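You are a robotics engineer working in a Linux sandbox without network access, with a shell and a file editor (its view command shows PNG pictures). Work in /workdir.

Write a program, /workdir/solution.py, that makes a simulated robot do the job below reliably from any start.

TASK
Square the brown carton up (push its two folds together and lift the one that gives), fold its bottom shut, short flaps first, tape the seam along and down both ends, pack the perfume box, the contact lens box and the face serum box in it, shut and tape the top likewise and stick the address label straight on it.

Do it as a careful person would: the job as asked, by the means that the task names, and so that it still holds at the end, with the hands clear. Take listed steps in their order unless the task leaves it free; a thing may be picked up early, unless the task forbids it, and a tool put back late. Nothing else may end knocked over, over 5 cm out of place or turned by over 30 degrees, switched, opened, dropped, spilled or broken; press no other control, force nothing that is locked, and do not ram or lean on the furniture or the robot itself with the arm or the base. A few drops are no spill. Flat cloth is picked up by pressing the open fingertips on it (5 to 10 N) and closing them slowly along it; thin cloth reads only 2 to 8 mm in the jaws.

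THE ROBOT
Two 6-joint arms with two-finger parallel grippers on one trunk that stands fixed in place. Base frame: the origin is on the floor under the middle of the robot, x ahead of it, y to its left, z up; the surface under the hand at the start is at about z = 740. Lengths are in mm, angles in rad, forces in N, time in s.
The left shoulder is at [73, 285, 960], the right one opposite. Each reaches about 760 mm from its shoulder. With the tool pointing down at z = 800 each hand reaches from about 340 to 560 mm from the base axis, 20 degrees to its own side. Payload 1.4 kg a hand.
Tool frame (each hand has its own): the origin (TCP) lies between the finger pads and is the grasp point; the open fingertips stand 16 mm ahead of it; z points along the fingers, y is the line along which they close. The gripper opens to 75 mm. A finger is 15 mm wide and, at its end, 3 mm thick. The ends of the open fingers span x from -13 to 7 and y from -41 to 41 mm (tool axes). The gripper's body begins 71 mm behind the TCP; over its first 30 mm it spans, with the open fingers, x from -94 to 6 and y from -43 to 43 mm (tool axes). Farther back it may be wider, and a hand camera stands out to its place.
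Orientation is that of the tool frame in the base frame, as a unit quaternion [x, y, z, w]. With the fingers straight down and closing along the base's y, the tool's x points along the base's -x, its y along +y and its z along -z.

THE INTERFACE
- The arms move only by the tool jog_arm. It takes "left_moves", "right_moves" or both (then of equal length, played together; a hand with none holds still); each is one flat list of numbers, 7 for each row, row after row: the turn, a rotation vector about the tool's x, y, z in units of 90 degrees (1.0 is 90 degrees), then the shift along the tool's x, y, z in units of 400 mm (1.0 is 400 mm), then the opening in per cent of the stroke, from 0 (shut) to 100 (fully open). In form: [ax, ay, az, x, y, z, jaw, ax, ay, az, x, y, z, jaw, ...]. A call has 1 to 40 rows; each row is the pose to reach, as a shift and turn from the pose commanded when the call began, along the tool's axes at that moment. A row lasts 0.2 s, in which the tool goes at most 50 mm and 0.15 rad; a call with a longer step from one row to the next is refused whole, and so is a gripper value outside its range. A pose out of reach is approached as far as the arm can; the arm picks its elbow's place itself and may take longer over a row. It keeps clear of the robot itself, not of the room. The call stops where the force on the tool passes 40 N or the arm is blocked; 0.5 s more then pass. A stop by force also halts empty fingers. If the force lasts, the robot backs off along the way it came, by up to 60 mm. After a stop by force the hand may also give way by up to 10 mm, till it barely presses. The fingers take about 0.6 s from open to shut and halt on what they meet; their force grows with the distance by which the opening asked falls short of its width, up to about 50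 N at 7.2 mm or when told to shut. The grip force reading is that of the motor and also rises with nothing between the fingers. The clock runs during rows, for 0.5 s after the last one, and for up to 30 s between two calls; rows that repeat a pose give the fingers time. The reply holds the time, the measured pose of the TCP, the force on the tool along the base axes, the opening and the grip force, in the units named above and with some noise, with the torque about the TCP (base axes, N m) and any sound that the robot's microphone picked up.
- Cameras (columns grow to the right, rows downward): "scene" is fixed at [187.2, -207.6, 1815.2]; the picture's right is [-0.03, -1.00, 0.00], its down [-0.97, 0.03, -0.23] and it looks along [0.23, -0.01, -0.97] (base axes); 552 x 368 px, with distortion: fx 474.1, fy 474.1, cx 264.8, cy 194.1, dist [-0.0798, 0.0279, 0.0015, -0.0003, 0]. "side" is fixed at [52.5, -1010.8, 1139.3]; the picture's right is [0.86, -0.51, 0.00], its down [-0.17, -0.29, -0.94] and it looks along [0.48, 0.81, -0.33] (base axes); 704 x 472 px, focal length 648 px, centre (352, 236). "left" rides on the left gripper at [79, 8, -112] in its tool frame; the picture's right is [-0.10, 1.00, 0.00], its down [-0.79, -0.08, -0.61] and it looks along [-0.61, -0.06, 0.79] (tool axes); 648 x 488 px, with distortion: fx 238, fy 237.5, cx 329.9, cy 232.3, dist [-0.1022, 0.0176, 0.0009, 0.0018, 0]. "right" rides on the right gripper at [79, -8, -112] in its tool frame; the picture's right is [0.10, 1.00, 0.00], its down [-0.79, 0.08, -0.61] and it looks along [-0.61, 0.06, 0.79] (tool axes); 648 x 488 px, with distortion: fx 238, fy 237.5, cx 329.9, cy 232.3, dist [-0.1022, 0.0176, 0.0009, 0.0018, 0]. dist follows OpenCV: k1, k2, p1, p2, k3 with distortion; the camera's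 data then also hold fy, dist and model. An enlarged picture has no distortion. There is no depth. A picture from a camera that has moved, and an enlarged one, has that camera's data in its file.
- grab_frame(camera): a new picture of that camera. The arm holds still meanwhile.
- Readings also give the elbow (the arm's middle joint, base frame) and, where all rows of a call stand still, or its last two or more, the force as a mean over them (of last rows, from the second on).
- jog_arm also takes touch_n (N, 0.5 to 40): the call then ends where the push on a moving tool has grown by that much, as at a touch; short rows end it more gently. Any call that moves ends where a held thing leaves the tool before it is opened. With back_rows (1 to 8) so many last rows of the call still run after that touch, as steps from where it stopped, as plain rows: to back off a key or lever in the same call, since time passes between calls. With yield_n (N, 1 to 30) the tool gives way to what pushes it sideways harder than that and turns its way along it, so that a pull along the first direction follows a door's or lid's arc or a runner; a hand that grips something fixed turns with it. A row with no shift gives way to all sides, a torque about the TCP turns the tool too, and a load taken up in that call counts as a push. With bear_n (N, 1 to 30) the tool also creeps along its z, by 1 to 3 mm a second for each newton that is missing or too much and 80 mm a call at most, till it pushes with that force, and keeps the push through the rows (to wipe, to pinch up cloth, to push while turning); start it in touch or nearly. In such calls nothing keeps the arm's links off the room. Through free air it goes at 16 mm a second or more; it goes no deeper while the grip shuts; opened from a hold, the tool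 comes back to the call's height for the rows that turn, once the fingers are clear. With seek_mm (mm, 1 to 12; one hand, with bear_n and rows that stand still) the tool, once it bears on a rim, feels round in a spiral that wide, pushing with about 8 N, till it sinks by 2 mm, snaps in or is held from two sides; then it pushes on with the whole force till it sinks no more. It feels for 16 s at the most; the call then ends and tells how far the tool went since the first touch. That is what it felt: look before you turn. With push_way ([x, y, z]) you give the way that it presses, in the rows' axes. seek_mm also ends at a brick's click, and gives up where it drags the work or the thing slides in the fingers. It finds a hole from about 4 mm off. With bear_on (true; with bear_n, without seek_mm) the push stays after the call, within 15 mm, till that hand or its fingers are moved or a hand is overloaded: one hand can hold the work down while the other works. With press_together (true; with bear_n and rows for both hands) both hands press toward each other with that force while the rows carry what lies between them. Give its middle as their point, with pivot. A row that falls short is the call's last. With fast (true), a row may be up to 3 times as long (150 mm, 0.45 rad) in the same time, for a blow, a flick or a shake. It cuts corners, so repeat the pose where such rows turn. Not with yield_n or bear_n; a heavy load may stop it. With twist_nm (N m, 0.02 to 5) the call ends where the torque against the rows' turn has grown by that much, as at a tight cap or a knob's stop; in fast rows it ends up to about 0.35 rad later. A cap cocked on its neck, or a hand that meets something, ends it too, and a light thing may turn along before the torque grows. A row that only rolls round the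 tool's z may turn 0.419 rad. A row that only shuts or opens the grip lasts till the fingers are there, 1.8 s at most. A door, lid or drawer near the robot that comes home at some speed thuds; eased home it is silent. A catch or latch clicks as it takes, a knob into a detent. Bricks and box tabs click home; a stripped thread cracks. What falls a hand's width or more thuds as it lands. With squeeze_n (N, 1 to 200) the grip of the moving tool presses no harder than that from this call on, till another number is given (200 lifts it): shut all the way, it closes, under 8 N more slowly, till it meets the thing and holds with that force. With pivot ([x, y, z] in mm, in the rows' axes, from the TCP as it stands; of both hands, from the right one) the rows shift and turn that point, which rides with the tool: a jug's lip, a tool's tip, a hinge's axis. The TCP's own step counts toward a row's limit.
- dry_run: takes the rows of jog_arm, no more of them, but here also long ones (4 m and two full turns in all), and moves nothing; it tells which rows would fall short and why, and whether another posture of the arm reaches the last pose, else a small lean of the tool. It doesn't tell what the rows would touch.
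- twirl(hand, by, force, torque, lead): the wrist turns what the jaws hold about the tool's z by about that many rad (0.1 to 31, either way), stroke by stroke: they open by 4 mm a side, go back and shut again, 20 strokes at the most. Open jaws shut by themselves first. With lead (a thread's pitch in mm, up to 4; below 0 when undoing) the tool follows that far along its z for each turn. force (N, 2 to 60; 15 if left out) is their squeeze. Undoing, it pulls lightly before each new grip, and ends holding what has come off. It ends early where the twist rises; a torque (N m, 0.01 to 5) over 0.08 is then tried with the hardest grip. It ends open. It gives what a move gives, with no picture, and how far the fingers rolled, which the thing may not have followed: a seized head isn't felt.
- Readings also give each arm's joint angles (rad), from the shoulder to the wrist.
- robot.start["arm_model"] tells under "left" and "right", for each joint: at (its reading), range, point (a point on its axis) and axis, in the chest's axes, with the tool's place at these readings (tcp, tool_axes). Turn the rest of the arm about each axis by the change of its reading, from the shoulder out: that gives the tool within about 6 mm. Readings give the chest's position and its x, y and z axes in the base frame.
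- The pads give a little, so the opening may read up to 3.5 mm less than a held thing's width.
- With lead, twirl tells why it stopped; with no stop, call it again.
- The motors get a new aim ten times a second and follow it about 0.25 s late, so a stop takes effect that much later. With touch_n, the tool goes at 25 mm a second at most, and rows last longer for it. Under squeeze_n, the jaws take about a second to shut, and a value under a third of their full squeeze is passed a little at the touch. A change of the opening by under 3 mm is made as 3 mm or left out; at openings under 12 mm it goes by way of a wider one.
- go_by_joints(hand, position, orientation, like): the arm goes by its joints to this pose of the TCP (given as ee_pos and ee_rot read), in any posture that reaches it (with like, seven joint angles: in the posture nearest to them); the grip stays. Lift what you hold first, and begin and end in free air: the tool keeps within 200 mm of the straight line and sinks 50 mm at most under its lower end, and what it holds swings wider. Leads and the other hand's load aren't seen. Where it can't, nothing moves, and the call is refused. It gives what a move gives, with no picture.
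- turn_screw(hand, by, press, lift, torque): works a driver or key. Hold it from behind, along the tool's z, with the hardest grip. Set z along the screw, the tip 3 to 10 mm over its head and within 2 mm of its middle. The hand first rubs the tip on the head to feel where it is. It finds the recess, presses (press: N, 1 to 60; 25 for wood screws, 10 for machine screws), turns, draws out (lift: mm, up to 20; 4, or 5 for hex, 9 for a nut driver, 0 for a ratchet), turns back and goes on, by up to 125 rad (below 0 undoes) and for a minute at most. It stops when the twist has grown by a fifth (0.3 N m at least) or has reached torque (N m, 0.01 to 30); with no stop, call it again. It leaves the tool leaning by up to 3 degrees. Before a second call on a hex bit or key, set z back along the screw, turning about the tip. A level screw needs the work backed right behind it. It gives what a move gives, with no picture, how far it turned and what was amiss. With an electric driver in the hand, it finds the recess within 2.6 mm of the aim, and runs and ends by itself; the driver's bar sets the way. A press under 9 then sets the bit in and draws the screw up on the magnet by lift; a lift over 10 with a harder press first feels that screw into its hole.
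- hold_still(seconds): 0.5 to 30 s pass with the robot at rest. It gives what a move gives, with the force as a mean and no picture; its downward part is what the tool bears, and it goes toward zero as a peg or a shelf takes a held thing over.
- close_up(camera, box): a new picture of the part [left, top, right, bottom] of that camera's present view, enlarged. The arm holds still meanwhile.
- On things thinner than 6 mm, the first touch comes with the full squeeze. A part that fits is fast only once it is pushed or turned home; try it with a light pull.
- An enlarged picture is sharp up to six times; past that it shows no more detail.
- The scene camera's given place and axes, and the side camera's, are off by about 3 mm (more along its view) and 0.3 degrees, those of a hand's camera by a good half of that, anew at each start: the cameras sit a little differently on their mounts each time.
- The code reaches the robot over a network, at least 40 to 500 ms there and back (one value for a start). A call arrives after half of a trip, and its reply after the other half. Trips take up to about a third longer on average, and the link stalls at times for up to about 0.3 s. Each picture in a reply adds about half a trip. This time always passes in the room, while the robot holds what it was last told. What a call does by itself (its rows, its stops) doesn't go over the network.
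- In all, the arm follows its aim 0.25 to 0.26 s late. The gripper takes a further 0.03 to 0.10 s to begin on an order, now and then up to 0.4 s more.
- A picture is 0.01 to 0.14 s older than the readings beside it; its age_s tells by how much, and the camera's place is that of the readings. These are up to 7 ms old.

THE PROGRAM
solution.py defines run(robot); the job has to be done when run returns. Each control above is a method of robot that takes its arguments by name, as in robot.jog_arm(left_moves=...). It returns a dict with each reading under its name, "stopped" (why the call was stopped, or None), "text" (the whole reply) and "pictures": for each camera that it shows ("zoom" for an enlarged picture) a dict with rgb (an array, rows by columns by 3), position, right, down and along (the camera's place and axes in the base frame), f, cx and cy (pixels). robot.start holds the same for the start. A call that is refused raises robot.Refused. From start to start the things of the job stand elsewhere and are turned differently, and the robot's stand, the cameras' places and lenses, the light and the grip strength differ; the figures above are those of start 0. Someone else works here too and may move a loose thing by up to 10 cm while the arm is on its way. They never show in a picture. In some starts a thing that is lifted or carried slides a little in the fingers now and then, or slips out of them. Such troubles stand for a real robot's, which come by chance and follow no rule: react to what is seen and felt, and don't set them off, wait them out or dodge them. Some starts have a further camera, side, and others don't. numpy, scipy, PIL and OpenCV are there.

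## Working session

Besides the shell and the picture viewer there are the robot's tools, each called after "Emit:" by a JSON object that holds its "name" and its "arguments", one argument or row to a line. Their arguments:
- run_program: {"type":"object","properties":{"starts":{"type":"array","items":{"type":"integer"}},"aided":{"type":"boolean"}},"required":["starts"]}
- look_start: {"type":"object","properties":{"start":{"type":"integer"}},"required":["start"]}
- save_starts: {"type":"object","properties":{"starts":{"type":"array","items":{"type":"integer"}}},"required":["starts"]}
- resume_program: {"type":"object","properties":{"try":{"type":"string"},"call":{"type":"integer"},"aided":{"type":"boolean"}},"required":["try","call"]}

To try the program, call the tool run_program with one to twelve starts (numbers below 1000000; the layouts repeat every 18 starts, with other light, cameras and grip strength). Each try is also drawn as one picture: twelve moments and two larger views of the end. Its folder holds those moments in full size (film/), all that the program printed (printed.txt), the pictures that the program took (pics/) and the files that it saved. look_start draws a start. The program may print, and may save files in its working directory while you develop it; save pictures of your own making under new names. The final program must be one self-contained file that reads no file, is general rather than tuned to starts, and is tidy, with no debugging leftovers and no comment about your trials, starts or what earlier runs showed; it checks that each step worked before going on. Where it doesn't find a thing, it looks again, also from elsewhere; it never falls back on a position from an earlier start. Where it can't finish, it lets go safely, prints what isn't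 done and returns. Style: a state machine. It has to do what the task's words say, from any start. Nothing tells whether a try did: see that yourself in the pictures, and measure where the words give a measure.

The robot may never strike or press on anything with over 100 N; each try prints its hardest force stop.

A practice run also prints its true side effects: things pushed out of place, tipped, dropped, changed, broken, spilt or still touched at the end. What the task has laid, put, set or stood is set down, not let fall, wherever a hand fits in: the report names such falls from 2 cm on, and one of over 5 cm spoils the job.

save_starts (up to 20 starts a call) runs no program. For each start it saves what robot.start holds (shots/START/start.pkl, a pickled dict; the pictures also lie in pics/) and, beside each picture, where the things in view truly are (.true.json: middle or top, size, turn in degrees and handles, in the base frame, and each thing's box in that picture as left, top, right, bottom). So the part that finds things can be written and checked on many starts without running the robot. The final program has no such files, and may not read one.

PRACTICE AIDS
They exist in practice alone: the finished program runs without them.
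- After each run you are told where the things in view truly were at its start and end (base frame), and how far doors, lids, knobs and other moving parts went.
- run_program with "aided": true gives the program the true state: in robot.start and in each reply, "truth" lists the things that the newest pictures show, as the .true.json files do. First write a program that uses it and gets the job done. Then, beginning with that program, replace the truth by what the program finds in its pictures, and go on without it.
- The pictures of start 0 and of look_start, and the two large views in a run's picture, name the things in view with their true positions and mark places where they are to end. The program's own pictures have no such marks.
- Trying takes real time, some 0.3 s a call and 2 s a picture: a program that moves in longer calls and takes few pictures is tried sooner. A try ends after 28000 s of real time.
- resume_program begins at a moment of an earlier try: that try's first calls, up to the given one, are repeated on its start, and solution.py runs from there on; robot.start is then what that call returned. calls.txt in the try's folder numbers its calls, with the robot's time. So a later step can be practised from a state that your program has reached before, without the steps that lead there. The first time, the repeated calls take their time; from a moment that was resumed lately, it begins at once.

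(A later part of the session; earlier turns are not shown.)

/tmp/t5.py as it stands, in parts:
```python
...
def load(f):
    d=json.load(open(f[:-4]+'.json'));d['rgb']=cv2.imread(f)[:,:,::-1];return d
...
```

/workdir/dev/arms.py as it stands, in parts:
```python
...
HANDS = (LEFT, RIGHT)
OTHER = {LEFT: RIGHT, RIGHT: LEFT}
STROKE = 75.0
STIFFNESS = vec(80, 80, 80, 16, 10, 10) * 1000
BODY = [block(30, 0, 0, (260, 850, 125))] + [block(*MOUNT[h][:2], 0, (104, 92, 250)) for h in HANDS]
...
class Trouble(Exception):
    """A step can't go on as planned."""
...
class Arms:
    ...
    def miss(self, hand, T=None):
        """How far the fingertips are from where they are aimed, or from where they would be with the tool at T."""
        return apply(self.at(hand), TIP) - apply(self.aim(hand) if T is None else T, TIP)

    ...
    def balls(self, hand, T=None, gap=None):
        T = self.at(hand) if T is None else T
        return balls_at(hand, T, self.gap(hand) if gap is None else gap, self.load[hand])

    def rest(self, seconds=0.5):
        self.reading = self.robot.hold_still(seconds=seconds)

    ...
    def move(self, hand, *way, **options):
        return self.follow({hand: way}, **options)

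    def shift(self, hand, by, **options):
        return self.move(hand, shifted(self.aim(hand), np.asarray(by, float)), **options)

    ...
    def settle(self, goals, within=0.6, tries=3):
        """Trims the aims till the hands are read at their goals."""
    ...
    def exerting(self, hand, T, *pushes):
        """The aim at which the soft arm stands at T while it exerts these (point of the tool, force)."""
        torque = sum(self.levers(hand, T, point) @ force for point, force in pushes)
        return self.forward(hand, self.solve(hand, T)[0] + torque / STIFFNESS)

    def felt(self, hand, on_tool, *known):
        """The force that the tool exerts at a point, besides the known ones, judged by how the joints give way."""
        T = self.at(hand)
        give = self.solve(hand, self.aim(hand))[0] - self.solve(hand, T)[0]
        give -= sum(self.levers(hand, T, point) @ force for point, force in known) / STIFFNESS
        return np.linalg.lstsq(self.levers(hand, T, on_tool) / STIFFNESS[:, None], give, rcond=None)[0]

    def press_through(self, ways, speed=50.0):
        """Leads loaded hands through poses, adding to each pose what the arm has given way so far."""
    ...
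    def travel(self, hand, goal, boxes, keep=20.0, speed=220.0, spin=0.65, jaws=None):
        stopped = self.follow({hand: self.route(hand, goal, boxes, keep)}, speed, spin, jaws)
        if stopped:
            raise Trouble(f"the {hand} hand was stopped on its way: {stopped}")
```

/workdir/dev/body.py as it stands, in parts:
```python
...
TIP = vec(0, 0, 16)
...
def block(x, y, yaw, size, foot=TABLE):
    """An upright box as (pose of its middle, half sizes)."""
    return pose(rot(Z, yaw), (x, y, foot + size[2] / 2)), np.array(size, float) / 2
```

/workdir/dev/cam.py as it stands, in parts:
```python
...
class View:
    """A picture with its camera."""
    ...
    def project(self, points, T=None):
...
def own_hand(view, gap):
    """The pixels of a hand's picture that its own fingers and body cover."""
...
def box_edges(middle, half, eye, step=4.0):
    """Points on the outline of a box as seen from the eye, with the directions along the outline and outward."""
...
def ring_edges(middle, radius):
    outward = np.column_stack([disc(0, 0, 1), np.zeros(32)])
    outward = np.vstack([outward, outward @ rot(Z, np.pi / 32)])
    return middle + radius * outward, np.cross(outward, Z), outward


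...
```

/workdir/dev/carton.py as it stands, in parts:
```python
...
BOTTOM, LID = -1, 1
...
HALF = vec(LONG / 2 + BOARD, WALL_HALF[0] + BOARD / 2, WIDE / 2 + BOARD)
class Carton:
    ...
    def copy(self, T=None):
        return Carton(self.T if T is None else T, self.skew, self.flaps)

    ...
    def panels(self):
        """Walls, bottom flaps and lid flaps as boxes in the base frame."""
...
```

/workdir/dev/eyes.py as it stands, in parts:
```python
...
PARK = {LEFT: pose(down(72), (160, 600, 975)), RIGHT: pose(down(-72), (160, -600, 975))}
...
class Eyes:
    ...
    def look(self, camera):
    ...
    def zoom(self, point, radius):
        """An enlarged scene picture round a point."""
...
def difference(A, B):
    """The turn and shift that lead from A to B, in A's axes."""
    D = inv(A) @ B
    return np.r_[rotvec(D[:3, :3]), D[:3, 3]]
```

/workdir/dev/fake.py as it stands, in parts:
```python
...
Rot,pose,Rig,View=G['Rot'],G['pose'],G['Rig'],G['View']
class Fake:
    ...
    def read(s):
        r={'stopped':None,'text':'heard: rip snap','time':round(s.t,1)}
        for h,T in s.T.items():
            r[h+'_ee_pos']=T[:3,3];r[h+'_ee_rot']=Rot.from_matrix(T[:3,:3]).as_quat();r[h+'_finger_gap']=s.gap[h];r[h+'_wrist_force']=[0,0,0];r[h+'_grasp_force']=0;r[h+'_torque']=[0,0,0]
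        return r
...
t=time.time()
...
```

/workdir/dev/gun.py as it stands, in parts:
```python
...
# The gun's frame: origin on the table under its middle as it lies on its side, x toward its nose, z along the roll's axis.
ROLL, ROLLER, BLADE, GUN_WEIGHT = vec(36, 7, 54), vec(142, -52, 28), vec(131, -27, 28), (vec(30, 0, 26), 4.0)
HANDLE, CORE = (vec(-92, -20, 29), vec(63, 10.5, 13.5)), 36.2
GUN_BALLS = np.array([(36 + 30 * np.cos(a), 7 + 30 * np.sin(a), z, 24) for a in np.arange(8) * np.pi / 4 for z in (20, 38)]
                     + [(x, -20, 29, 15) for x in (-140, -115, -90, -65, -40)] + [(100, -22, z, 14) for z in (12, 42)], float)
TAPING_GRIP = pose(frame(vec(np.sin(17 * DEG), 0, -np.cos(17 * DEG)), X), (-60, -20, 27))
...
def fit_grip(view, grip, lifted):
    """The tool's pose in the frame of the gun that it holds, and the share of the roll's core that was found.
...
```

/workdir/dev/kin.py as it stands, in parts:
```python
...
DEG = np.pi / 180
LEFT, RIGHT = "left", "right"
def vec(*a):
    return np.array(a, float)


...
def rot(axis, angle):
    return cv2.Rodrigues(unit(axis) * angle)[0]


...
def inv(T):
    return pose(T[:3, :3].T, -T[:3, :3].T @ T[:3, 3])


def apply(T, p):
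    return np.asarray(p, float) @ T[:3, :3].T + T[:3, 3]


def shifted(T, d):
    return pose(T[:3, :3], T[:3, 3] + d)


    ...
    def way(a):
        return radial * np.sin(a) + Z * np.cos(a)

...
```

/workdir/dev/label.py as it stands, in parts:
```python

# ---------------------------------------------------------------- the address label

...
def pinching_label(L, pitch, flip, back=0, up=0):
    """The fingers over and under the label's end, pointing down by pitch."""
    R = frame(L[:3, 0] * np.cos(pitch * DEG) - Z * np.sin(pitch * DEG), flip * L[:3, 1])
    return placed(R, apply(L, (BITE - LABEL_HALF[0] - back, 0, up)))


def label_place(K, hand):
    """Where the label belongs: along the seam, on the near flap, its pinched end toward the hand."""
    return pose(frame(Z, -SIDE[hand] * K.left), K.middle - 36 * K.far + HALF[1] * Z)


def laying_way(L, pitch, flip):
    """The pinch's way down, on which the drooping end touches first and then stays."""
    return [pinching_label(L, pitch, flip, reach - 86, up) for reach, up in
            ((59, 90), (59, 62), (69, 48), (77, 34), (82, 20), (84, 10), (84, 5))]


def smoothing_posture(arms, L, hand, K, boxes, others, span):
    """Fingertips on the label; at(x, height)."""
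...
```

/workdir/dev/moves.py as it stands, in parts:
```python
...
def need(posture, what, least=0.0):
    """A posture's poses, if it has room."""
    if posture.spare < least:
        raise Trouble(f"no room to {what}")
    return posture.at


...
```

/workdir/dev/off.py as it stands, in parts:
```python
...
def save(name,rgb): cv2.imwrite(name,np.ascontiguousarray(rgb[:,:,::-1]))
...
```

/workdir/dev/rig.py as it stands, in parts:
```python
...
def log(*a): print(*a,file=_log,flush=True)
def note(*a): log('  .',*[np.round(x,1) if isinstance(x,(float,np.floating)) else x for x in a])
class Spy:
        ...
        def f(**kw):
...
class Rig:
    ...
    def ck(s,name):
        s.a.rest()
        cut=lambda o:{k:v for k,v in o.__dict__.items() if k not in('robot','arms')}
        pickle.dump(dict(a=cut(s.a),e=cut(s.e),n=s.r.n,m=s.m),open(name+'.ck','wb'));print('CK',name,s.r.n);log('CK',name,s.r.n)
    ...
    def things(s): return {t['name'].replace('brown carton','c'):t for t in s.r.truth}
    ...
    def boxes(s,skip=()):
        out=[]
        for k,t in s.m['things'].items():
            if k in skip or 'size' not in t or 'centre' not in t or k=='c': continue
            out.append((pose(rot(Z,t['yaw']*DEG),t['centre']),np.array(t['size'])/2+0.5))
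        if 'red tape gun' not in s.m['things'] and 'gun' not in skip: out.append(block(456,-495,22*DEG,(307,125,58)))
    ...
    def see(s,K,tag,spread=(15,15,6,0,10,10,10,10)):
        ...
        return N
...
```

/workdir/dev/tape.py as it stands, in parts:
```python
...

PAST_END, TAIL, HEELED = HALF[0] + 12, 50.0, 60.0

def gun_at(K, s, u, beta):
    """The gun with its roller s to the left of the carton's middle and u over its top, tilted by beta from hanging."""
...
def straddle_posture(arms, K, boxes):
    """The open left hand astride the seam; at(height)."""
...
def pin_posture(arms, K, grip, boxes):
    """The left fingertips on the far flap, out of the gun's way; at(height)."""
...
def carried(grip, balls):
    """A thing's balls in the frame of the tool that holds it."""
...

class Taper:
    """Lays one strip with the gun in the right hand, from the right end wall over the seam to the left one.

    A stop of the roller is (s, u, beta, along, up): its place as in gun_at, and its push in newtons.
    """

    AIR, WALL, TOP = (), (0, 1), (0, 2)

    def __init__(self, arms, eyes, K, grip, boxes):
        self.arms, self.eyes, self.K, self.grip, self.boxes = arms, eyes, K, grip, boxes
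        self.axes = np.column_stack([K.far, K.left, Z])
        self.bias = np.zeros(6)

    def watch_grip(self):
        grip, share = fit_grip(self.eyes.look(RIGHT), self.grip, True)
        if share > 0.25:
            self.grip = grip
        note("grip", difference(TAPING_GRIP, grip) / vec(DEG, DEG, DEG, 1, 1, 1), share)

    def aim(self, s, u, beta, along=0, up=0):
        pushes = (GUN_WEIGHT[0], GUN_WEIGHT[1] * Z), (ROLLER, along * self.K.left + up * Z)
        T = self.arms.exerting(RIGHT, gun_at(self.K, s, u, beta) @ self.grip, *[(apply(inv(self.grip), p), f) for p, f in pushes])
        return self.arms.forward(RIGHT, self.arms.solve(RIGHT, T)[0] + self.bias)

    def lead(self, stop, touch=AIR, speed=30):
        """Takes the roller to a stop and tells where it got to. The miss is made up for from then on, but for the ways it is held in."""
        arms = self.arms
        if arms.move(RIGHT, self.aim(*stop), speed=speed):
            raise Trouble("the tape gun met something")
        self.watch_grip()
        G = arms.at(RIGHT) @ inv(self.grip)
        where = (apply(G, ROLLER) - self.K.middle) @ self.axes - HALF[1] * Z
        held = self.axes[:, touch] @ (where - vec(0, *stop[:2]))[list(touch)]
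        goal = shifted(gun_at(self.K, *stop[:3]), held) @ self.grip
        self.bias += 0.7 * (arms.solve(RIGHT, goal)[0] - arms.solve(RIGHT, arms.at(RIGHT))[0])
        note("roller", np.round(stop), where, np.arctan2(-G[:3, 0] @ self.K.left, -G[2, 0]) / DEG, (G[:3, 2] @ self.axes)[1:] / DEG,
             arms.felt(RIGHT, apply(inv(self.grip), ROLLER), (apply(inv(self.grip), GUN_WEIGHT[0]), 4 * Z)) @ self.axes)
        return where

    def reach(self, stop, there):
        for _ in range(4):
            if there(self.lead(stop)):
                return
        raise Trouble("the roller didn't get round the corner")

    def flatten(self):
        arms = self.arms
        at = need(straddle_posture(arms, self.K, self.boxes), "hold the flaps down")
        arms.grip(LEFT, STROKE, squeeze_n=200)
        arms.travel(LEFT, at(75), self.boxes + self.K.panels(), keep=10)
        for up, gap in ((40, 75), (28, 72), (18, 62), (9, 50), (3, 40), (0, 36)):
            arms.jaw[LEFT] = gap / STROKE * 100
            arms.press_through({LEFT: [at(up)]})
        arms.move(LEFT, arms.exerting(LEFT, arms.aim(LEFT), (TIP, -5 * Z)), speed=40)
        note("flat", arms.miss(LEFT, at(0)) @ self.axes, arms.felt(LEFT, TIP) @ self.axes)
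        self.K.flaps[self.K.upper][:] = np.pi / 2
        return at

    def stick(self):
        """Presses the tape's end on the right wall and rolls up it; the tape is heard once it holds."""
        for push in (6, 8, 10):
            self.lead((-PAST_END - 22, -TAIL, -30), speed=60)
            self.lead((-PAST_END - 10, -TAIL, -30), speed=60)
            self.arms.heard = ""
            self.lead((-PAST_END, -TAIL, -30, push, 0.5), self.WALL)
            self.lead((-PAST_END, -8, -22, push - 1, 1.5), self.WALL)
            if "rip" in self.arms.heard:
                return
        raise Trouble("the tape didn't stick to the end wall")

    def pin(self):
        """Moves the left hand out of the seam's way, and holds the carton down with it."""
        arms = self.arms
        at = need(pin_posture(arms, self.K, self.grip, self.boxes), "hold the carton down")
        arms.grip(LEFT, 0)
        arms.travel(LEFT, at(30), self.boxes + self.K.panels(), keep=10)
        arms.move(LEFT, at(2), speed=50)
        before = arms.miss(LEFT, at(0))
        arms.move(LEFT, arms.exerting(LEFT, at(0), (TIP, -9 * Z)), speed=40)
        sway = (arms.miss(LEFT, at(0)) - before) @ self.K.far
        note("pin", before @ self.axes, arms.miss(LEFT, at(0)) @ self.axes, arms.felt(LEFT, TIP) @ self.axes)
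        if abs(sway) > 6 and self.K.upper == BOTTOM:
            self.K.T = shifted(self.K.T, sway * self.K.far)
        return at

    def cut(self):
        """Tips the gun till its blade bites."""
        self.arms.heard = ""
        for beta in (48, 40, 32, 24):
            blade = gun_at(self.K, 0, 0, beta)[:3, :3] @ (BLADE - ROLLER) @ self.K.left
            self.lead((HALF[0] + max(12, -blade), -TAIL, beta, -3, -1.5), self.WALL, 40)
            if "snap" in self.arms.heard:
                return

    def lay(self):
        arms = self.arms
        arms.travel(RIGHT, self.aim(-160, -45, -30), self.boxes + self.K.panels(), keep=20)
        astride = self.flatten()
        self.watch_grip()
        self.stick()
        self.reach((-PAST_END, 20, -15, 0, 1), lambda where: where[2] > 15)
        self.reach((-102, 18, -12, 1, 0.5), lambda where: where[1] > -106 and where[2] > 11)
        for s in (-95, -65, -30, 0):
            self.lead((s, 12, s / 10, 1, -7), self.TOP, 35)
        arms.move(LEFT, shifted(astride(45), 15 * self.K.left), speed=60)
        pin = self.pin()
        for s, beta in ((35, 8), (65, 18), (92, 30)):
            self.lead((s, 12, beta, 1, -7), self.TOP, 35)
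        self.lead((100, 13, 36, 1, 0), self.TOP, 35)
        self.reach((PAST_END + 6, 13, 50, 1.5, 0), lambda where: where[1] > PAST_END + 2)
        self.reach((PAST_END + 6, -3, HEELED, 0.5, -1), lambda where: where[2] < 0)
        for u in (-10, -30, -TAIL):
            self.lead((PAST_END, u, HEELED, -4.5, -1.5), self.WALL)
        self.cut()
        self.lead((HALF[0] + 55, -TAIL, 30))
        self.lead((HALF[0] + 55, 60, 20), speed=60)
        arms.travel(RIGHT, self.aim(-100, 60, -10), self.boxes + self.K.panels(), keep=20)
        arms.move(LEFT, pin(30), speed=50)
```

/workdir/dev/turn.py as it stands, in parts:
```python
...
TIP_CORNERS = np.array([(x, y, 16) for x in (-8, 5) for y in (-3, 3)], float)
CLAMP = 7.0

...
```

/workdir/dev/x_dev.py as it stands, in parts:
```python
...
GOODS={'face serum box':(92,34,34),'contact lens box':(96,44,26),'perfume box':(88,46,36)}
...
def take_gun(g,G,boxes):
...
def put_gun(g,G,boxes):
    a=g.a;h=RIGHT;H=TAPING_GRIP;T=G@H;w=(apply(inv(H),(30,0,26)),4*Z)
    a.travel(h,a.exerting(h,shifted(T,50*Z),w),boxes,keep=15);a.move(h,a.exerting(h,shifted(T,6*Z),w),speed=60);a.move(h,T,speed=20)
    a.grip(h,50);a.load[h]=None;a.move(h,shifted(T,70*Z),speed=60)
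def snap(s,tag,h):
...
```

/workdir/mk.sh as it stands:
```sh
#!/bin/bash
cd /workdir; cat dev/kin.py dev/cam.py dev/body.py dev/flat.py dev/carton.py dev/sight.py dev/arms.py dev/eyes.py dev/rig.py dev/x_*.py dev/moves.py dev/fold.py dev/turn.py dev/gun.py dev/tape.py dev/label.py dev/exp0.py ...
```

```bash
cd /workdir && python3 - <<'E'
import re
def sub(f,a,b,n=1):
    s=open(f).read();assert a in s,(f,a);open(f,'w').write(s.replace(a,b) if n==0 else s.replace(a,b,n))
sub('dev/arms.py','vec(80, 80, 80, 16, 10, 10)','vec(370, 370, 280, 20, 16, 15)')
sub('dev/turn.py','CLAMP = 7.0','CLAMP = 12.0')
sub('dev/gun.py','(vec(30, 0, 26), 4.0)','(vec(30, 0, 26), 5.5)')
s=open('dev/tape.py').read()
i=s.index('class Taper:')
s=s[:i].replace('HALF[0] + 12, 50.0, 60.0','HALF[0] + 12, 46.0, 60.0')+'''class Taper:
    """Lays one strip with the gun in the right hand, from the right end wall over the seam to the left one.

    A stop of the roller is (s, u, beta, along, up): its place as in gun_at, and its push in newtons.
    """

    def __init__(self, arms, eyes, K, grip, boxes):
        self.arms, self.eyes, self.K, self.grip, self.boxes = arms, eyes, K, grip, boxes
        self.axes = np.column_stack([K.far, K.left, Z])
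        self.aside = 0.0

    def watch_grip(self):
        if not HANDLE_GAP[0] < self.arms.gap(RIGHT) < HANDLE_GAP[1]:
            raise Trouble("the tape gun has left the hand")
        grip, share = fit_grip(self.eyes.look(RIGHT), self.grip, True)
        if share > 0.25:
            self.grip = grip
            self.arms.load[RIGHT] = carried(grip, GUN_BALLS)

    def aim(self, s, u, beta, along=0, up=0):
        pushes = (GUN_WEIGHT[0], GUN_WEIGHT[1] * Z), (ROLLER, along * self.K.left + up * Z)
        T = shifted(gun_at(self.K, s, u, beta), self.aside * self.K.far) @ self.grip
        return self.arms.exerting(RIGHT, T, *[(apply(inv(self.grip), p), force) for p, force in pushes])

    def lead(self, *stop, speed=30):
        """Takes the roller to a stop and tells where it got to: beyond the seam, to the left, above the top."""
        arms = self.arms
        if arms.move(RIGHT, self.aim(*stop), speed=speed):
            raise Trouble("the tape gun met something")
        where = (apply(arms.at(RIGHT) @ inv(self.grip), ROLLER) - self.K.middle) @ self.axes - HALF[1] * Z
        self.aside -= 0.4 * np.clip(where[0], -6, 6)
        self.watch_grip()
        G = arms.at(RIGHT) @ inv(self.grip)
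        where = (apply(G, ROLLER) - self.K.middle) @ self.axes - HALF[1] * Z
        note("roller", np.round(stop).astype(int), where, (G[:3, 2] @ self.axes)[1:] / DEG, "grip", difference(TAPING_GRIP, self.grip)[1] / DEG, self.aside)
        return where

    def reach(self, s, u, beta, way, there):
        """Leads the roller on, against the tape's pull, till it is there."""
        for pull in (0.5, 2, 3.5, 5):
            if there(self.lead(s, u, beta, *np.multiply(way, pull))):
                return
        raise Trouble("the roller didn't get round the corner")

    def flatten(self):
        arms = self.arms
        at = need(straddle_posture(arms, self.K, self.boxes), "hold the flaps down")
        arms.grip(LEFT, STROKE, squeeze_n=200)
        arms.travel(LEFT, at(75), self.boxes + self.K.panels(), keep=10)
        for up, gap in ((40, 75), (28, 72), (18, 62), (9, 50), (3, 40), (0, 36)):
            arms.jaw[LEFT] = gap / STROKE * 100
            arms.press_through({LEFT: [at(up)]})
        arms.move(LEFT, arms.exerting(LEFT, arms.aim(LEFT), (TIP, -9 * Z)), speed=40)
        note("flat", arms.miss(LEFT, at(0)) @ self.axes, arms.felt(LEFT, TIP) @ self.axes)
        self.K.flaps[self.K.upper][:] = np.pi / 2
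        return at

    def stick(self):
        """Presses the tape's end on the right wall and rolls up it; the tape is heard once it holds."""
        for push in (6, 8, 11):
            self.lead(-PAST_END - 22, -TAIL, -30, speed=60)
            self.lead(-PAST_END - 10, -TAIL, -30, speed=60)
            self.arms.heard = ""
            self.lead(-PAST_END, -TAIL, -30, push, 0)
            self.lead(-PAST_END, -26, -26, push, 1)
            self.lead(-PAST_END, -8, -22, push - 1, 1.5)
            if "rip" in self.arms.heard:
                return
        raise Trouble("the tape didn't stick to the end wall")

    def pin(self):
        """Moves the left hand out of the seam's way, and holds the carton down with it."""
        arms = self.arms
        at = need(pin_posture(arms, self.K, self.grip, self.boxes), "hold the carton down")
        arms.grip(LEFT, 0)
        arms.travel(LEFT, at(30), self.boxes + self.K.panels(), keep=10)
        arms.move(LEFT, at(2), speed=50)
        before = arms.miss(LEFT, at(0))
        arms.move(LEFT, arms.exerting(LEFT, at(0), (TIP, -15 * Z)), speed=40)
        sway = (arms.miss(LEFT, at(0)) - before) @ self.K.far
        note("pin", before @ self.axes, arms.miss(LEFT, at(0)) @ self.axes, arms.felt(LEFT, TIP) @ self.axes)
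        if abs(sway) > 6 and self.K.upper == BOTTOM:
            self.K.T = shifted(self.K.T, sway * self.K.far)
        return at

    def cut(self):
        """Tips the gun till its blade bites."""
        self.arms.heard = ""
        for beta in (48, 40, 32, 24):
            blade = gun_at(self.K, 0, 0, beta)[:3, :3] @ (BLADE - ROLLER) @ self.K.left
            self.lead(HALF[0] + max(12, -blade), -TAIL, beta, -4.5, -1.5, speed=40)
            if "snap" in self.arms.heard:
                return

    def lay(self):
        arms = self.arms
        arms.travel(RIGHT, self.aim(-160, -TAIL, -30), self.boxes + self.K.panels(), keep=20)
        astride = self.flatten()
        self.watch_grip()
        self.stick()
        self.reach(-PAST_END, 20, -15, (0, 1), lambda where: where[2] > 15)
        self.reach(-100, 18, -12, (1, 0.3), lambda where: where[1] > -106 and where[2] > 11)
        for s in (-95, -72, -48, -24, 0):
            self.lead(s, 12, s / 10, 0.7, -7)
        arms.move(LEFT, shifted(astride(45), 15 * self.K.left), speed=60)
        pin = self.pin()
        for s, beta in ((24, 5), (48, 12), (72, 21), (94, 30)):
            self.lead(s, 12, beta, 0.7, -7)
        self.lead(102, 13, 36, 0.7, 0)
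        self.reach(PAST_END + 6, 13, 50, (1, 0), lambda where: where[1] > PAST_END + 2)
        self.reach(PAST_END + 6, -3, HEELED, (0.3, -1), lambda where: where[2] < 0)
        for u in (-10, -28, -TAIL):
            self.lead(PAST_END, u, HEELED, -6, -1.5)
        self.cut()
        self.lead(HALF[0] + 55, -TAIL, 30)
        self.lead(HALF[0] + 55, 60, 20, speed=60)
        arms.travel(RIGHT, self.aim(-100, 60, -10), self.boxes + self.K.panels(), keep=20)
        arms.move(LEFT, pin(30), speed=50)
'''
open('dev/tape.py','w').write(s)
sub('dev/gun.py','HANDLE, CORE = (vec(-92, -20, 29), vec(63, 10.5, 13.5)), 36.2','HANDLE, HANDLE_GAP, CORE = (vec(-92, -20, 29), vec(63, 10.5, 13.5)), (15, 30), 36.2')
sub('dev/x_dev.py','(30,0,26)),4*Z)','(30,0,26)),5.5*Z)')
E
cat > dev/exp0.py <<'E'
def run(robot):
    g=Rig(robot,('057','i'));a=g.a;K=g.m['K']
    def park(*hs):
        for h in hs: a.travel(h,PARK[h],boxes+K.panels())
    G=pose(rot(Z,22*DEG),(457,-492,740));boxes=g.boxes(tuple(GOODS)+('gun',))
    H=take_gun(g,G,boxes+K.panels());t=Taper(a,g.e,K,H,boxes)
    t.lay();put_gun(g,G,boxes+K.panels());boxes=g.boxes(tuple(GOODS));park(*HANDS);K=g.see(K,'taped',(15,15,6,0,0,0,0,0));g.zoom('side',K.middle,130,'side');g.ck('m')
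    h=LEFT
    L=pose(rot(Z,-28*DEG),(535,101,815))
    feeder=[block(564,86,-28*DEG,(120,118,75))];boxes=g.boxes(tuple(GOODS)+('address label','label feeder'))+feeder
    at=lambda back=0,up=0:pinching_label(L,30,1,back,up)
    a.grip(h,26,squeeze_n=200);a.travel(h,at(45),boxes+K.panels(),keep=12);a.move(h,at(8),speed=40);a.settle({h:at(8)})
    a.move(h,shifted(a.aim(h),8*L[:3,0]),speed=40)
    a.grip(h,0);a.move(h,at(0,45),speed=30);a.move(h,at(0,120),speed=60)
    P=label_place(K,h);way=laying_way(P,30,1);a.load[h]=np.array([(x,0,z,22) for x in(-15,15) for z in(35,60,85)],float)
    a.travel(h,way[0],boxes+K.panels(),keep=20);a.settle({h:way[0]});g.snap('held',h);a.load[h]=None
    off=a.aim(h)@inv(way[0]);way=[off@T for T in way]
    a.move(h,*way[1:],speed=30)
    o=OTHER[h];at=need(smoothing_posture(a,P,o,K,boxes,a.balls(h),(10,42)),'press')
    a.grip(o,36);a.travel(o,at(10,30),boxes+K.panels(),keep=12)
    def dab(x,stay=False):
        a.move(o,at(x,12),at(x,1),a.exerting(o,at(x),(TIP,-6*Z)),speed=40);note('press',x,a.miss(o,at(x))@P[:3,:3],a.felt(o,TIP))
        if not stay: a.move(o,at(x,1),at(x,12),speed=40)
    dab(40);dab(10,True)
    a.move(h,shifted(a.aim(h),4*Z),jaws={h:16});a.rest()
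    a.shift(h,-40*P[:3,0],speed=30);a.shift(h,50*Z);park(h);g.zoom('side',P[:3,3],70,'out')
    a.move(o,at(10,1),at(10,12),speed=40)
    at=need(smoothing_posture(a,P,o,K,boxes,a.balls(h),(10,-42)),'press')
    dab(-18);dab(-42);a.move(o,at(-42,40))
    park(o);g.zoom('side',P[:3,3],70,'end');K=g.see(K,'end',(15,15,6,0,0,0,0,0));pickle.dump(g.zoom('scene',K.middle+50*Z,140,'end'),open('end.pkl','wb'));log('target',P[:3,3],K.yaw,g.things()['address label']);g.ck('q')
E
./mk.sh; python3 dev/fake.py 2>&1 | tail -3
```

```text
  File "solution.py", line 1545, in watch_grip
    raise Trouble("the tape gun has left the hand")
sol_.Trouble: the tape gun has left the hand
```

Emit:
{"name": "resume_program", "arguments": {
  "try": "057_start8",
  "call": 743
}}

```text
start 8: the program crashed; ended at 1165 s after 65 calls; force stops 0; side effects: lp carton front top is still touched; lp gun is still touched; picture: runs/068_start8/film.png
truly, at the start (base frame, mm): brown carton middle [340.0, -108.0, 742.0], turned -79.0 degrees; perfume box middle [357.0, 194.0, 758.0], turned 119.0 degrees; brown carton inside top [296.0, -117.0, 818.0], turned -79.0 degrees; contact lens box middle [272.0, 184.0, 753.0], turned 95.0 degrees; face serum box middle [526.0, 264.0, 757.0], turned -100.0 degrees; address label middle [535.0, 101.0, 815.0], turned -118.0 degrees; brown carton left wall middle [334.0, -79.0, 748.0], turned to 2.0 degrees (shut 90.0, open 0.0); brown carton left bottom flap middle [251.0, -96.0, 748.0], turned to 0.0 degrees (shut 90.0, open 0.0); brown carton front bottom flap middle [253.0, -126.0, 742.0], turned to 0.0 degrees (shut 90.0, open 0.0); brown carton left top flap middle [417.0, -62.0, 748.0], turned to 0.0 degrees (shut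 90.0, open 0.0); brown carton back wall middle [370.0, -255.0, 751.0], turned to 178.0 degrees (shut 90.0, open 0.0); brown carton front top flap middle [427.0, -91.0, 742.0], turned to 0.0 degrees (shut 90.0, open 0.0); brown carton back bottom flap middle [283.0, -273.0, 751.0], turned to 0.0 degrees (shut 90.0, open 0.0); brown carton right wall middle [376.0, -285.0, 744.0], turned to 2.0 degrees (shut 90.0, open 0.0); brown carton right bottom flap middle [293.0, -302.0, 744.0], turned to -0.0 degrees (shut 90.0, open 0.0); brown carton back top flap middle [457.0, -238.0, 751.0], turned to 0.0 degrees (shut 90.0, open 0.0)
truly, at the end (base frame, mm): brown carton middle [427.0, -85.0, 792.0], turned -51.0 degrees; address label middle [535.0, 101.0, 815.0], turned -118.0 degrees; brown carton front top flap middle [397.0, -109.0, 843.0], turned to 90.3 degrees (shut 90.0, open 0.0); brown carton left top flap middle [325.0, -81.0, 839.0], turned to 90.0 degrees (shut 90.0, open 0.0); red tape gun middle [229.0, 14.0, 971.0], turned -60.0 degrees; brown carton back top flap middle [339.0, -160.0, 843.0], turned to 90.3 degrees (shut 90.0, open 0.0); brown carton right top flap middle [410.0, -188.0, 839.0], turned to 90.0 degrees (shut 90.0, open 0.0); brown carton left wall middle [301.0, -51.0, 792.0], turned to 88.8 degrees (shut 90.0, open 0.0); brown carton right wall middle [435.0, -218.0, 792.0], turned to 88.8 degrees (shut 90.0, open 0.0); brown carton back bottom flap middle [339.0, -160.0, 742.0], turned to 90.0 degrees (shut 90.0, open 0.0); brown carton back wall middle [309.0, -184.0, 792.0], turned to 91.2 degrees (shut 90.0, open 0.0); label feeder middle [564.0, 86.0, 777.0], turned -118.0 degrees; brown carton leaflet middle [750.0, -275.0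, 873.0], turned -86.0 degrees
truly, parts that move: brown carton left wall turns from 90 (shut) to 0 (open) degrees: 2 at the start, 2 to 88.8 on the way, 88.8 at the end; brown carton left bottom flap turns from 90 (shut) to 0 (open) degrees: 0 at the start, 0 to 0 on the way, 0 at the end; brown carton front bottom flap turns from 90 (shut) to 0 (open) degrees: 0 at the start, 0 to 0 on the way, 0 at the end; brown carton left top flap turns from 90 (shut) to 0 (open) degrees: 0 at the start, 0 to 90.2 on the way, 90 at the end; brown carton back wall turns from 90 (shut) to 0 (open) degrees: 178 at the start, 91.2 to 178 on the way, 91.2 at the end; brown carton front top flap turns from 90 (shut) to 0 (open) degrees: 0 at the start, 0 to 90.3 on the way, 90.3 at the end; brown carton back bottom flap turns from 90 (shut) to 0 (open) degrees: 0 at the start, 0 to 90 on the way, 90 at the end; brown carton right wall turns from 90 (shut) to 0 (open) degrees: 2 at the start, 2 to 88.8 on the way, 88.8 at the end
Traceback (most recent call last):
  File "solution.py", line 1691, in run
    t.lay();put_gun(g,G,boxes+K.panels());boxes=g.boxes(tuple(GOODS));park(*HANDS);K=g.see(K,'taped',(15,15,6,0,0,0,0,0));g.zoom('side',K.middle,130,'side');g.ck('m')
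    ~~~~~^^
  File "solution.py", line 1642, in lay
    self.reach(PAST_END + 6, -3, HEELED, (0.3, -1), lambda where: where[2] < 0)
    ~~~~~~~~~~^^^^^^^^^^^^^^^^^^^^^^^^^^^^^^^^^^^^^^^^^^^^^^^^^^^^^^^^^^^^^^^^^
  File "solution.py", line 1572, in reach
    if there(self.lead(s, u, beta, *np.multiply(way, pull))):
             ~~~~~~~~~^^^^^^^^^^^^^^^^^^^^^^^^^^^^^^^^^^^^^
  File "solution.py", line 1559, in lead
    if arms.move(RIGHT, self.aim(*stop), speed=speed):
       ~~~~~~~~~^^^^^^^^^^^^^^^^^^^^^^^^^^^^^^^^^^^^^
  File "solution.py", line 789, in move
    return self.follow({hand: way}, **options)
           ~~~~~~~~~~~^^^^^^^^^^^^^^^^^^^^^^^^
  File "solution.py", line 786, in follow
    return self.play(paths, jaws, **options)
           ~~~~~~~~~^^^^^^^^^^^^^^^^^^^^^^^^
  File "solution.py", line 763, in play
    raise Trouble("an arm fell short of its way")
<run_path>.Trouble: an arm fell short of its way
```

```bash
cd /workdir && ./v.py - 4 400 | sed 's/np.float64//g; s/array//g; s/  */ /g' | cut -c1-150
```

```text
/workdir/runs/068_start8
gun [ 455.7 -491.6] 0.7567567567567568 0.46875 21.8
 . flat [-1.1 -1.7 -1.7] [ -1.2 4.2 -14. ]
 . roller [-143 -46 -30] [ -1.7 -145.1 -47.6] [-0.3 0.4] grip 12.6 0.6
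 . roller [-131 -46 -30] [ -0.9 -132.8 -47.2] [-0.4 0.3] grip 12.4 0.7
 TEXT[771] heard: rip
 . roller [-121 -46 -30 6 0] [ 1.9 -114.1 -42.6] [-0.4 -0.4] grip 12.7 0.3
 TEXT[773] heard: rip
 . roller [-121 -26 -26 6 1] [ 3.4 -113.1 -19.8] [-1.1 -1.1] grip 12.5 -1.2
 TEXT[775] heard: rip
 . roller [-121 -8 -22 5 2] [ 3.8 -114. -2.2] [-1.1 -1.2] grip 12.5 -2.7
 . roller [-121 20 -15 0 0] [ -0.7 -117.7 23.1] [-0.3 -0.3] grip 12.6 -2.3
 . roller [-100 18 -12 0 0] [ -0. -94.1 21.6] [-0.5 -0.4] grip 12.6 -2.3
 TEXT[781] heard: rip
 . roller [-95 12 -10 1 -7] [ 2.5 -84.8 19.2] [-0.7 -0.9] grip 12.3 -3.7
 TEXT[783] heard: rip
 . roller [-72 12 -7 1 -7] [ 6.3 -71.9 19.9] [-0.5 -1.7] grip 12.3 -6.1
 TEXT[785] heard: rip
 . roller [-48 12 -5 1 -7] [ 7.8 -55.1 20.8] [-0.5 -2.4] grip 12.4 -8.5
 TEXT[787] heard: rip
 . roller [-24 12 -2 1 -7] [ 4.7 -34.1 21. ] [-0.7 -2.1] grip 12.2 -10.7
 . roller [ 0 12 0 1 -7] [ 3.8 -8.5 21.4] [-0.5 -2.5] grip 12.4 -12.0
 . pin [ 1.5 -1.1 6.2] [ 1.3 1.6 -1.2] [ 0.4 1.5 -13.7]
 . roller [24 12 5 1 -7] [ 2.5 16. 21.6] [-0.5 -2.3] grip 12.3 -13.0
 . roller [48 12 12 1 -7] [ 1.4 43.2 22.2] [-0.3 -2.2] grip 12.3 -13.6
 . roller [72 12 21 1 -7] [-1.8 68.5 21.9] [-0.4 -2. ] grip 12.4 -12.7
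 TEXT[802] heard: snap
 . roller [94 12 30 1 -7] [-7.6 86.7 21. ] [ 0. -0.7] grip 12.4 -10.3
 . roller [102 13 36 1 0] [-8.2 93.9 22. ] [ 0.1 -0.4] grip 12.5 -7.9
 . roller [127 13 50 0 0] [ -7.2 124.3 19. ] [ 0.5 -0.7] grip 12.4 -5.5
 TEXT[808] right hand out of reach, approached as far as the arm can: row 5 (row 5: the arm would meet the robot's body; short by 3.0 mm and 0.017 rad
```

View /tmp/a.png

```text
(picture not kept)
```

```bash
cd /workdir && cat dev/cam.py dev/lab.py; ls runs/068_start8/pics | grep right.png | head -5
```

```text
# ---------------------------------------------------------------- pictures

# Colours as (log red/green, log green/blue) against the table's white, and how far they may stray.
BROWN, PINK, BLUE, GREEN = (0.21, 0.31, 0.15), (0.31, -0.12, 0.17), (-0.55, -0.37, 0.3), (-0.26, 0.15, 0.15)
BROWN_BOARD = (0.26, 0.38)
RED, AMBER = (0.95, 0.05, 0.4), (0.45, 0.9, 0.35)


class View:
    """A picture with its camera."""

    def __init__(self, data, T=None, white=None):
        self.rgb = np.ascontiguousarray(data["rgb"])
        self.f = vec(data["f"], data.get("fy", data["f"]))
        self.c = vec(data["cx"], data["cy"]) - 0.5
        self.dist = np.zeros(5) if data.get("dist") is None else np.array(data["dist"], float)
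        self.T = pose(frame(data["along"], np.array(data["right"])), data["position"]) if T is None else T
        self.size = self.rgb.shape[1::-1]
        self.white = self.table_white() if white is None else white
        self.level = cv2.GaussianBlur(self.rgb.astype(np.float32), (0, 0), 0.8) / self.white.astype(np.float32)
        logs = np.log(self.level + 0.02)
        self.chroma = logs[..., :2] - logs[..., 1:]
        self.grey = self.level.mean(2)
        self.hidden = self.mount = None

    def table_white(self):
        """The colour of the table top: the commonest bright, nearly grey one."""
        px = self.project(grid(vec(200, -750, TABLE), 8 * X, 8 * Y, 70, 150).reshape(-1, 3))
        px = px[self.inside(px)].round().astype(int)
        rgb = cv2.blur(self.rgb, (3, 3)).astype(float) + 1
        c = rgb[px[:, 1], px[:, 0]] if len(px) > 500 else rgb[::4, ::4].reshape(-1, 3)
        c = c[c[:, 1] > 0.7 * np.percentile(c[:, 1], 90)]
        chroma = np.log(c[:, :2] / c[:, 1:])
        grey = (np.abs(chroma - (0.02, 0.1)) < (0.13, 0.19)).all(1)
        return np.median(c[grey] if grey.sum() > 30 else c, 0)

    def mask(self, colour):
        return (np.linalg.norm(self.chroma - np.float32(colour[:2]), axis=2) < colour[2]) & (self.grey > 0.12)

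    def project(self, points, T=None):
        T = self.T if T is None else T
        p = (np.asarray(points, float) - T[:3, 3]) @ T[:3, :3]
        depth = np.maximum(p[..., 2], 1.0)
        x, y = np.clip(p[..., 0] / depth, -4, 4), np.clip(p[..., 1] / depth, -4, 4)
        k1, k2, p1, p2, k3 = self.dist
        r2 = x * x + y * y
        k = 1 + r2 * (k1 + r2 * (k2 + r2 * k3))
        u = x * k + 2 * p1 * x * y + p2 * (r2 + 2 * x * x)
        v = y * k + p1 * (r2 + 2 * y * y) + 2 * p2 * x * y
        return np.stack([u, v], -1) * self.f + self.c

    def rays(self, pixels):
        K = np.array([[self.f[0], 0, self.c[0]], [0, self.f[1], self.c[1]], [0, 0, 1]])
        px = np.asarray(pixels, float).reshape(-1, 1, 2)
        xy = cv2.undistortPointsIter(px, K, self.dist, None, None, (cv2.TERM_CRITERIA_COUNT, 30, 0))[:, 0]
        return np.column_stack([xy, np.ones(len(xy))]) @ self.T[:3, :3].T

    def on_level(self, pixels, z):
        d = self.rays(pixels)
        return self.T[:3, 3] + d * ((z - self.T[2, 3]) / d[:, 2])[:, None]

    def inside(self, px, margin=0):
        return np.all((px >= margin) & (px <= np.array(self.size) - 1 - margin), -1)

    def at(self, image, px):
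        px = px.astype(np.float32)
        return cv2.remap(image, px[..., 0], px[..., 1], cv2.INTER_LINEAR)

    def sample(self, image, points):
        return self.at(image, self.project(points))

    def tint(self, colour):
        """How much of a colour each pixel has; grey and black give none."""
        way = vec(colour[0], colour[1]) / (colour[0] ** 2 + colour[1] ** 2)
        return ((self.chroma @ way) * self.grey).astype(np.float32)


def grid(origin, du, dv, nu, nv):
    """Points of a plane as rows and columns."""
    return origin + np.arange(nu)[None, :, None] * du + np.arange(nv)[:, None, None] * dv


class Plan:
    """The table seen from above at some height, made from one picture."""

    def __init__(self, view, z, step=2.0, low=(120, -850), high=(800, 520)):
        self.view, self.step, self.origin = view, step, vec(low[0], low[1], z)
        points = grid(self.origin, step * X, step * Y, int((high[0] - low[0]) / step), int((high[1] - low[1]) / step))
        self.px = view.project(points)
        self.seen = view.inside(self.px, 1)

    def of(self, image):
        return self.view.at(image.astype(np.float32), self.px)

    def patches(self, mask, least, close=5):
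        """The points of each patch of at least so many square mm, the largest first."""
        m = (self.of(mask) > 0.5).astype(np.uint8)
        m = cv2.morphologyEx(m, cv2.MORPH_OPEN, np.ones((2, 2), np.uint8), anchor=(0, 0))
        m = cv2.morphologyEx(m, cv2.MORPH_CLOSE, np.ones((close, close), np.uint8))
        _, labels, stats, _ = cv2.connectedComponentsWithStats(m)
        order = [i for i in np.argsort(-stats[:, 4]) if i and stats[i, 4] * self.step ** 2 >= least]
        return [np.argwhere(labels == i)[:, ::-1] * self.step + self.origin[:2] for i in order]

    def match(self, parts, yaws):
        """The best place for a pattern of parts: (mask, corners in the pattern's frame, weight).

        Returns the pattern's pose on the table and the weighted shares of the parts that their masks cover.
        """
        images = [self.of(mask) for mask, _, _ in parts]
        reach = int(max(np.abs(corners).max() for _, corners, _ in parts) * 1.42 / self.step) + 1
        top, found = -np.inf, None
        for yaw in yaws:
            R, total = rot(Z, yaw + 1e-9), 0
            for image, (_, corners, weight) in zip(images, parts):
                kernel = np.zeros((2 * reach + 1,) * 2, np.float32)
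                cv2.fillPoly(kernel, [((corners @ R[:2, :2].T / self.step + reach) * 16).astype(np.int32)], 1, shift=4)
                total = total + cv2.filter2D(image, -1, kernel * (weight / kernel.sum()), borderType=cv2.BORDER_CONSTANT)
            row, column = np.unravel_index(total.argmax(), total.shape)
            if total[row, column] > top:
                top, found = total[row, column], pose(R, (*self.origin[:2] + self.step * vec(column, row), TABLE))
        return found, top


def oblong(x0, x1, y0, y1):
    return np.array([(x0, y0), (x1, y0), (x1, y1), (x0, y1)], float)


def disc(x, y, radius):
    turn = np.linspace(0, 2 * np.pi, 32, endpoint=False)
    return np.column_stack([x + radius * np.cos(turn), y + radius * np.sin(turn)])


def rectangle(points):
    """Middle, direction of the long side, length and width of the least rectangle round some points."""
    middle, (a, b), angle = cv2.minAreaRect(points.astype(np.float32))
    return vec(*middle), angle * DEG + (np.pi / 2 if b > a else 0), max(a, b), min(a, b)


def edge_points(corners, step=5.0):
    """Points along a line of corners, with the line's direction at each."""
    points, along = [], []
    for a, b in zip(corners[:-1], corners[1:]):
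        a, b = np.array(a, float), np.array(b, float)
        n = max(1, int(np.linalg.norm(b - a) / step))
        points.append(a + ((np.arange(n) + 0.5) / n)[:, None] * (b - a))
        along.append(np.tile(unit(b - a), (n, 1)))
    return np.vstack(points), np.vstack(along)


def find_edges(view, T, image, points, along, outward, reach, least):
    """Where the image falls off most, across each edge point and within reach (pixels) of it."""
    px = view.project(points, T)
    tangent = view.project(points + along, T) - px
    tangent /= np.linalg.norm(tangent, axis=1)[:, None] + 1e-9
    normal = tangent[:, ::-1] * (1, -1)
    normal *= np.sign(((view.project(points + outward, T) - px) * normal).sum(1))[:, None]
    steps = np.arange(-reach - 1.5, reach + 1.51, 0.25)
    across = px[:, None] + steps[None, :, None] * normal[:, None]
    line = view.at(image, across)
    fall = line[:, :-12] - line[:, 12:]
    fall[~(view.inside(across[:, :-12], 1) & view.inside(across[:, 12:], 1))] = 0
    best = (fall * (1 - 0.3 * np.abs(steps[6:-6]) / reach)).argmax(1)
    found = px + normal * steps[best + 6][:, None]
    return found, normal, fall[np.arange(len(best)), best] > least


def own_hand(view, gap):
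    """The pixels of a hand's picture that its own fingers and body cover."""
    mask = np.zeros(view.size[::-1], np.uint8)
    for sign in (1, -1):
        finger = np.array([(7, -1, 18), (7, 5, 18), (-11, -1, 18), (-11, 5, 18), (7, -1, -62), (7, 30, -62),
                           (-60, -1, -40), (-60, 20, -62)], float)
        finger[:, 1] = sign * (finger[:, 1] + gap / 2)
        cv2.fillConvexPoly(mask, cv2.convexHull(view.project(finger, view.mount).astype(np.int32)), 1)
    palm = np.array([(x, y, z) for x in (8, -95) for y in (-66, 66) for z in (-56, -86)] + [(-15, 30, -200), (-15, -30, -200)])
    cv2.fillConvexPoly(mask, cv2.convexHull(view.project(palm, view.mount).astype(np.int32)), 1)
    return cv2.dilate(mask, np.ones((7, 7), np.uint8)) > 0


def nudged(T, x):
    return T @ pose(cv2.Rodrigues(np.asarray(x[:3], float))[0], x[3:6])


def fit_edges(view, edges, image, place, size, reaches, least=0.2):
    """Fits a thing's edges to a picture. place(x) gives the camera's pose in the thing's frame.

    Returns x, the share of the edge points that were found where they belong, and the fit's normal matrix.
    """
    points, along, outward = edges
    x = np.zeros(len(size))
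    for reach in reaches:
        found, normal, ok = find_edges(view, place(x), image, points, along, outward, reach, least)
        if view.hidden is not None:
            ok &= view.at(view.hidden.astype(np.uint8), found[None])[0] == 0
        if ok.sum() < 12:
            return x, 0.0, None

        def misses(y):
            return ((view.project(points[ok], place(y)) - found[ok]) * normal[ok]).sum(1)

        fit = least_squares(misses, x, loss="cauchy", f_scale=max(0.5, reach / 6), x_scale=size, max_nfev=15)
        x = fit.x
    return x, (np.abs(fit.fun) < 1.2).sum() / len(points), fit.jac.T @ fit.jac


def slid(C, x):
    """C moved over the table by x, y and turned about its own origin."""
    return pose(rot(Z, x[2]) @ C[:3, :3], C[:3, 3] + vec(x[0], x[1], 0))


def box_edges(middle, half, eye, step=4.0):
    """Points on the outline of a box as seen from the eye, with the directions along the outline and outward."""
    parts = []
    for axis, a, b in product(range(3), (-1, 1), (-1, 1)):
        along, u, v = np.roll(np.eye(3), -axis, 0) * vec(1, a, b)[:, None]
        shown = [(eye - middle) @ face > half @ np.abs(face) for face in (u, v)]
        if shown[0] != shown[1]:
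            points, ways = edge_points([middle + half * (u + v + end * along) for end in (-1, 1)], step)
            parts.append((points, ways, np.tile(v if shown[0] else u, (len(points), 1))))
    return joined_edges(*parts)


def ring_edges(middle, radius):
    outward = np.column_stack([disc(0, 0, 1), np.zeros(32)])
    outward = np.vstack([outward, outward @ rot(Z, np.pi / 32)])
    return middle + radius * outward, np.cross(outward, Z), outward


def joined_edges(*parts):
    return tuple(np.vstack(arrays) for arrays in zip(*parts))
"""offline: all modules, ideal arms"""
import os,sys,types,numpy as np
os.makedirs('/tmp/fake',exist_ok=True);_d=os.getcwd();os.chdir('/tmp/fake')
_src=open('/workdir/solution.py').read()
exec(compile(_src,'solution.py','exec'),globals());os.chdir(_d)
import pickle,json,glob
class _R: start=pickle.load(open('/workdir/shots/8/start.pkl','rb'))
a=Arms(_R())
def truth(i):
    T={}
    for f in glob.glob(f'/workdir/shots/{i}/pics/*.true.json'):
        for t in json.load(open(f))['things']: T[t['name']]=t
    return T
827_right.png
834_right.png
836_right.png
847_right.png
849_right.png
```

```bash
cd /workdir && cat > /tmp/g.py <<'E'
exec(open('dev/lab.py').read())
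from PIL import Image
def load(f):
    d=json.load(open(f[:-4]+'.json'));d['rgb']=np.array(Image.open(f).convert('RGB'));return d
ck=pickle.load(open('runs/057_start8/i.ck','rb'));M=ck['e']['mount']['right']
ims=[]
for f in('runs/068_start8/pics/834_right.png','runs/068_start8/pics/836_right.png','runs/068_start8/pics/861_right.png','runs/064_start8/pics/860_right.png'):
    if not os.path.exists(f): f=sorted(glob.glob(f[:-13]+'8[6-7]*right.png'))[0]
    v=View(load(f));v.mount=M;v.hidden=own_hand(v,22)
    H,s=fit_grip(v,TAPING_GRIP,True);H,s=fit_grip(v,H,True);print(f[5:8],difference(TAPING_GRIP,H)/vec(DEG,DEG,DEG,1,1,1),s)
    im=v.rgb.copy();T=H@M
    for pts,c in((ring_edges(ROLL,CORE)[0],(0,255,0)),(ring_edges(ROLL,54)[0],(0,255,255)),(ring_edges(ROLL+4*Z,14)[0],(255,255,0)),(box_edges(*HANDLE,T[:3,3])[0],(255,255,255))):
        for p in v.project(pts,T): cv2.circle(im,(int(p[0]+.5),int(p[1]+.5)),1,c,-1)
    ims.append(cv2.resize(im[:340,130:530],None,fx=1.3,fy=1.3))
Image.fromarray(np.vstack([np.hstack(ims[:2]),np.hstack(ims[2:])])).save('/tmp/b.png')
E
python3 /tmp/g.py
```

```text
068 [ 0.  -0.5  0.  -0.4  0.4  0. ] 0.46875
068 [ 0.  12.1  0.   7.3  0.8  0. ] 0.4375
068 [ 0.  12.1  0.   7.4  1.   0.1] 0.453125
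064 [ 0.  -2.   0.   0.6 -0.2  0. ] 0.484375
```

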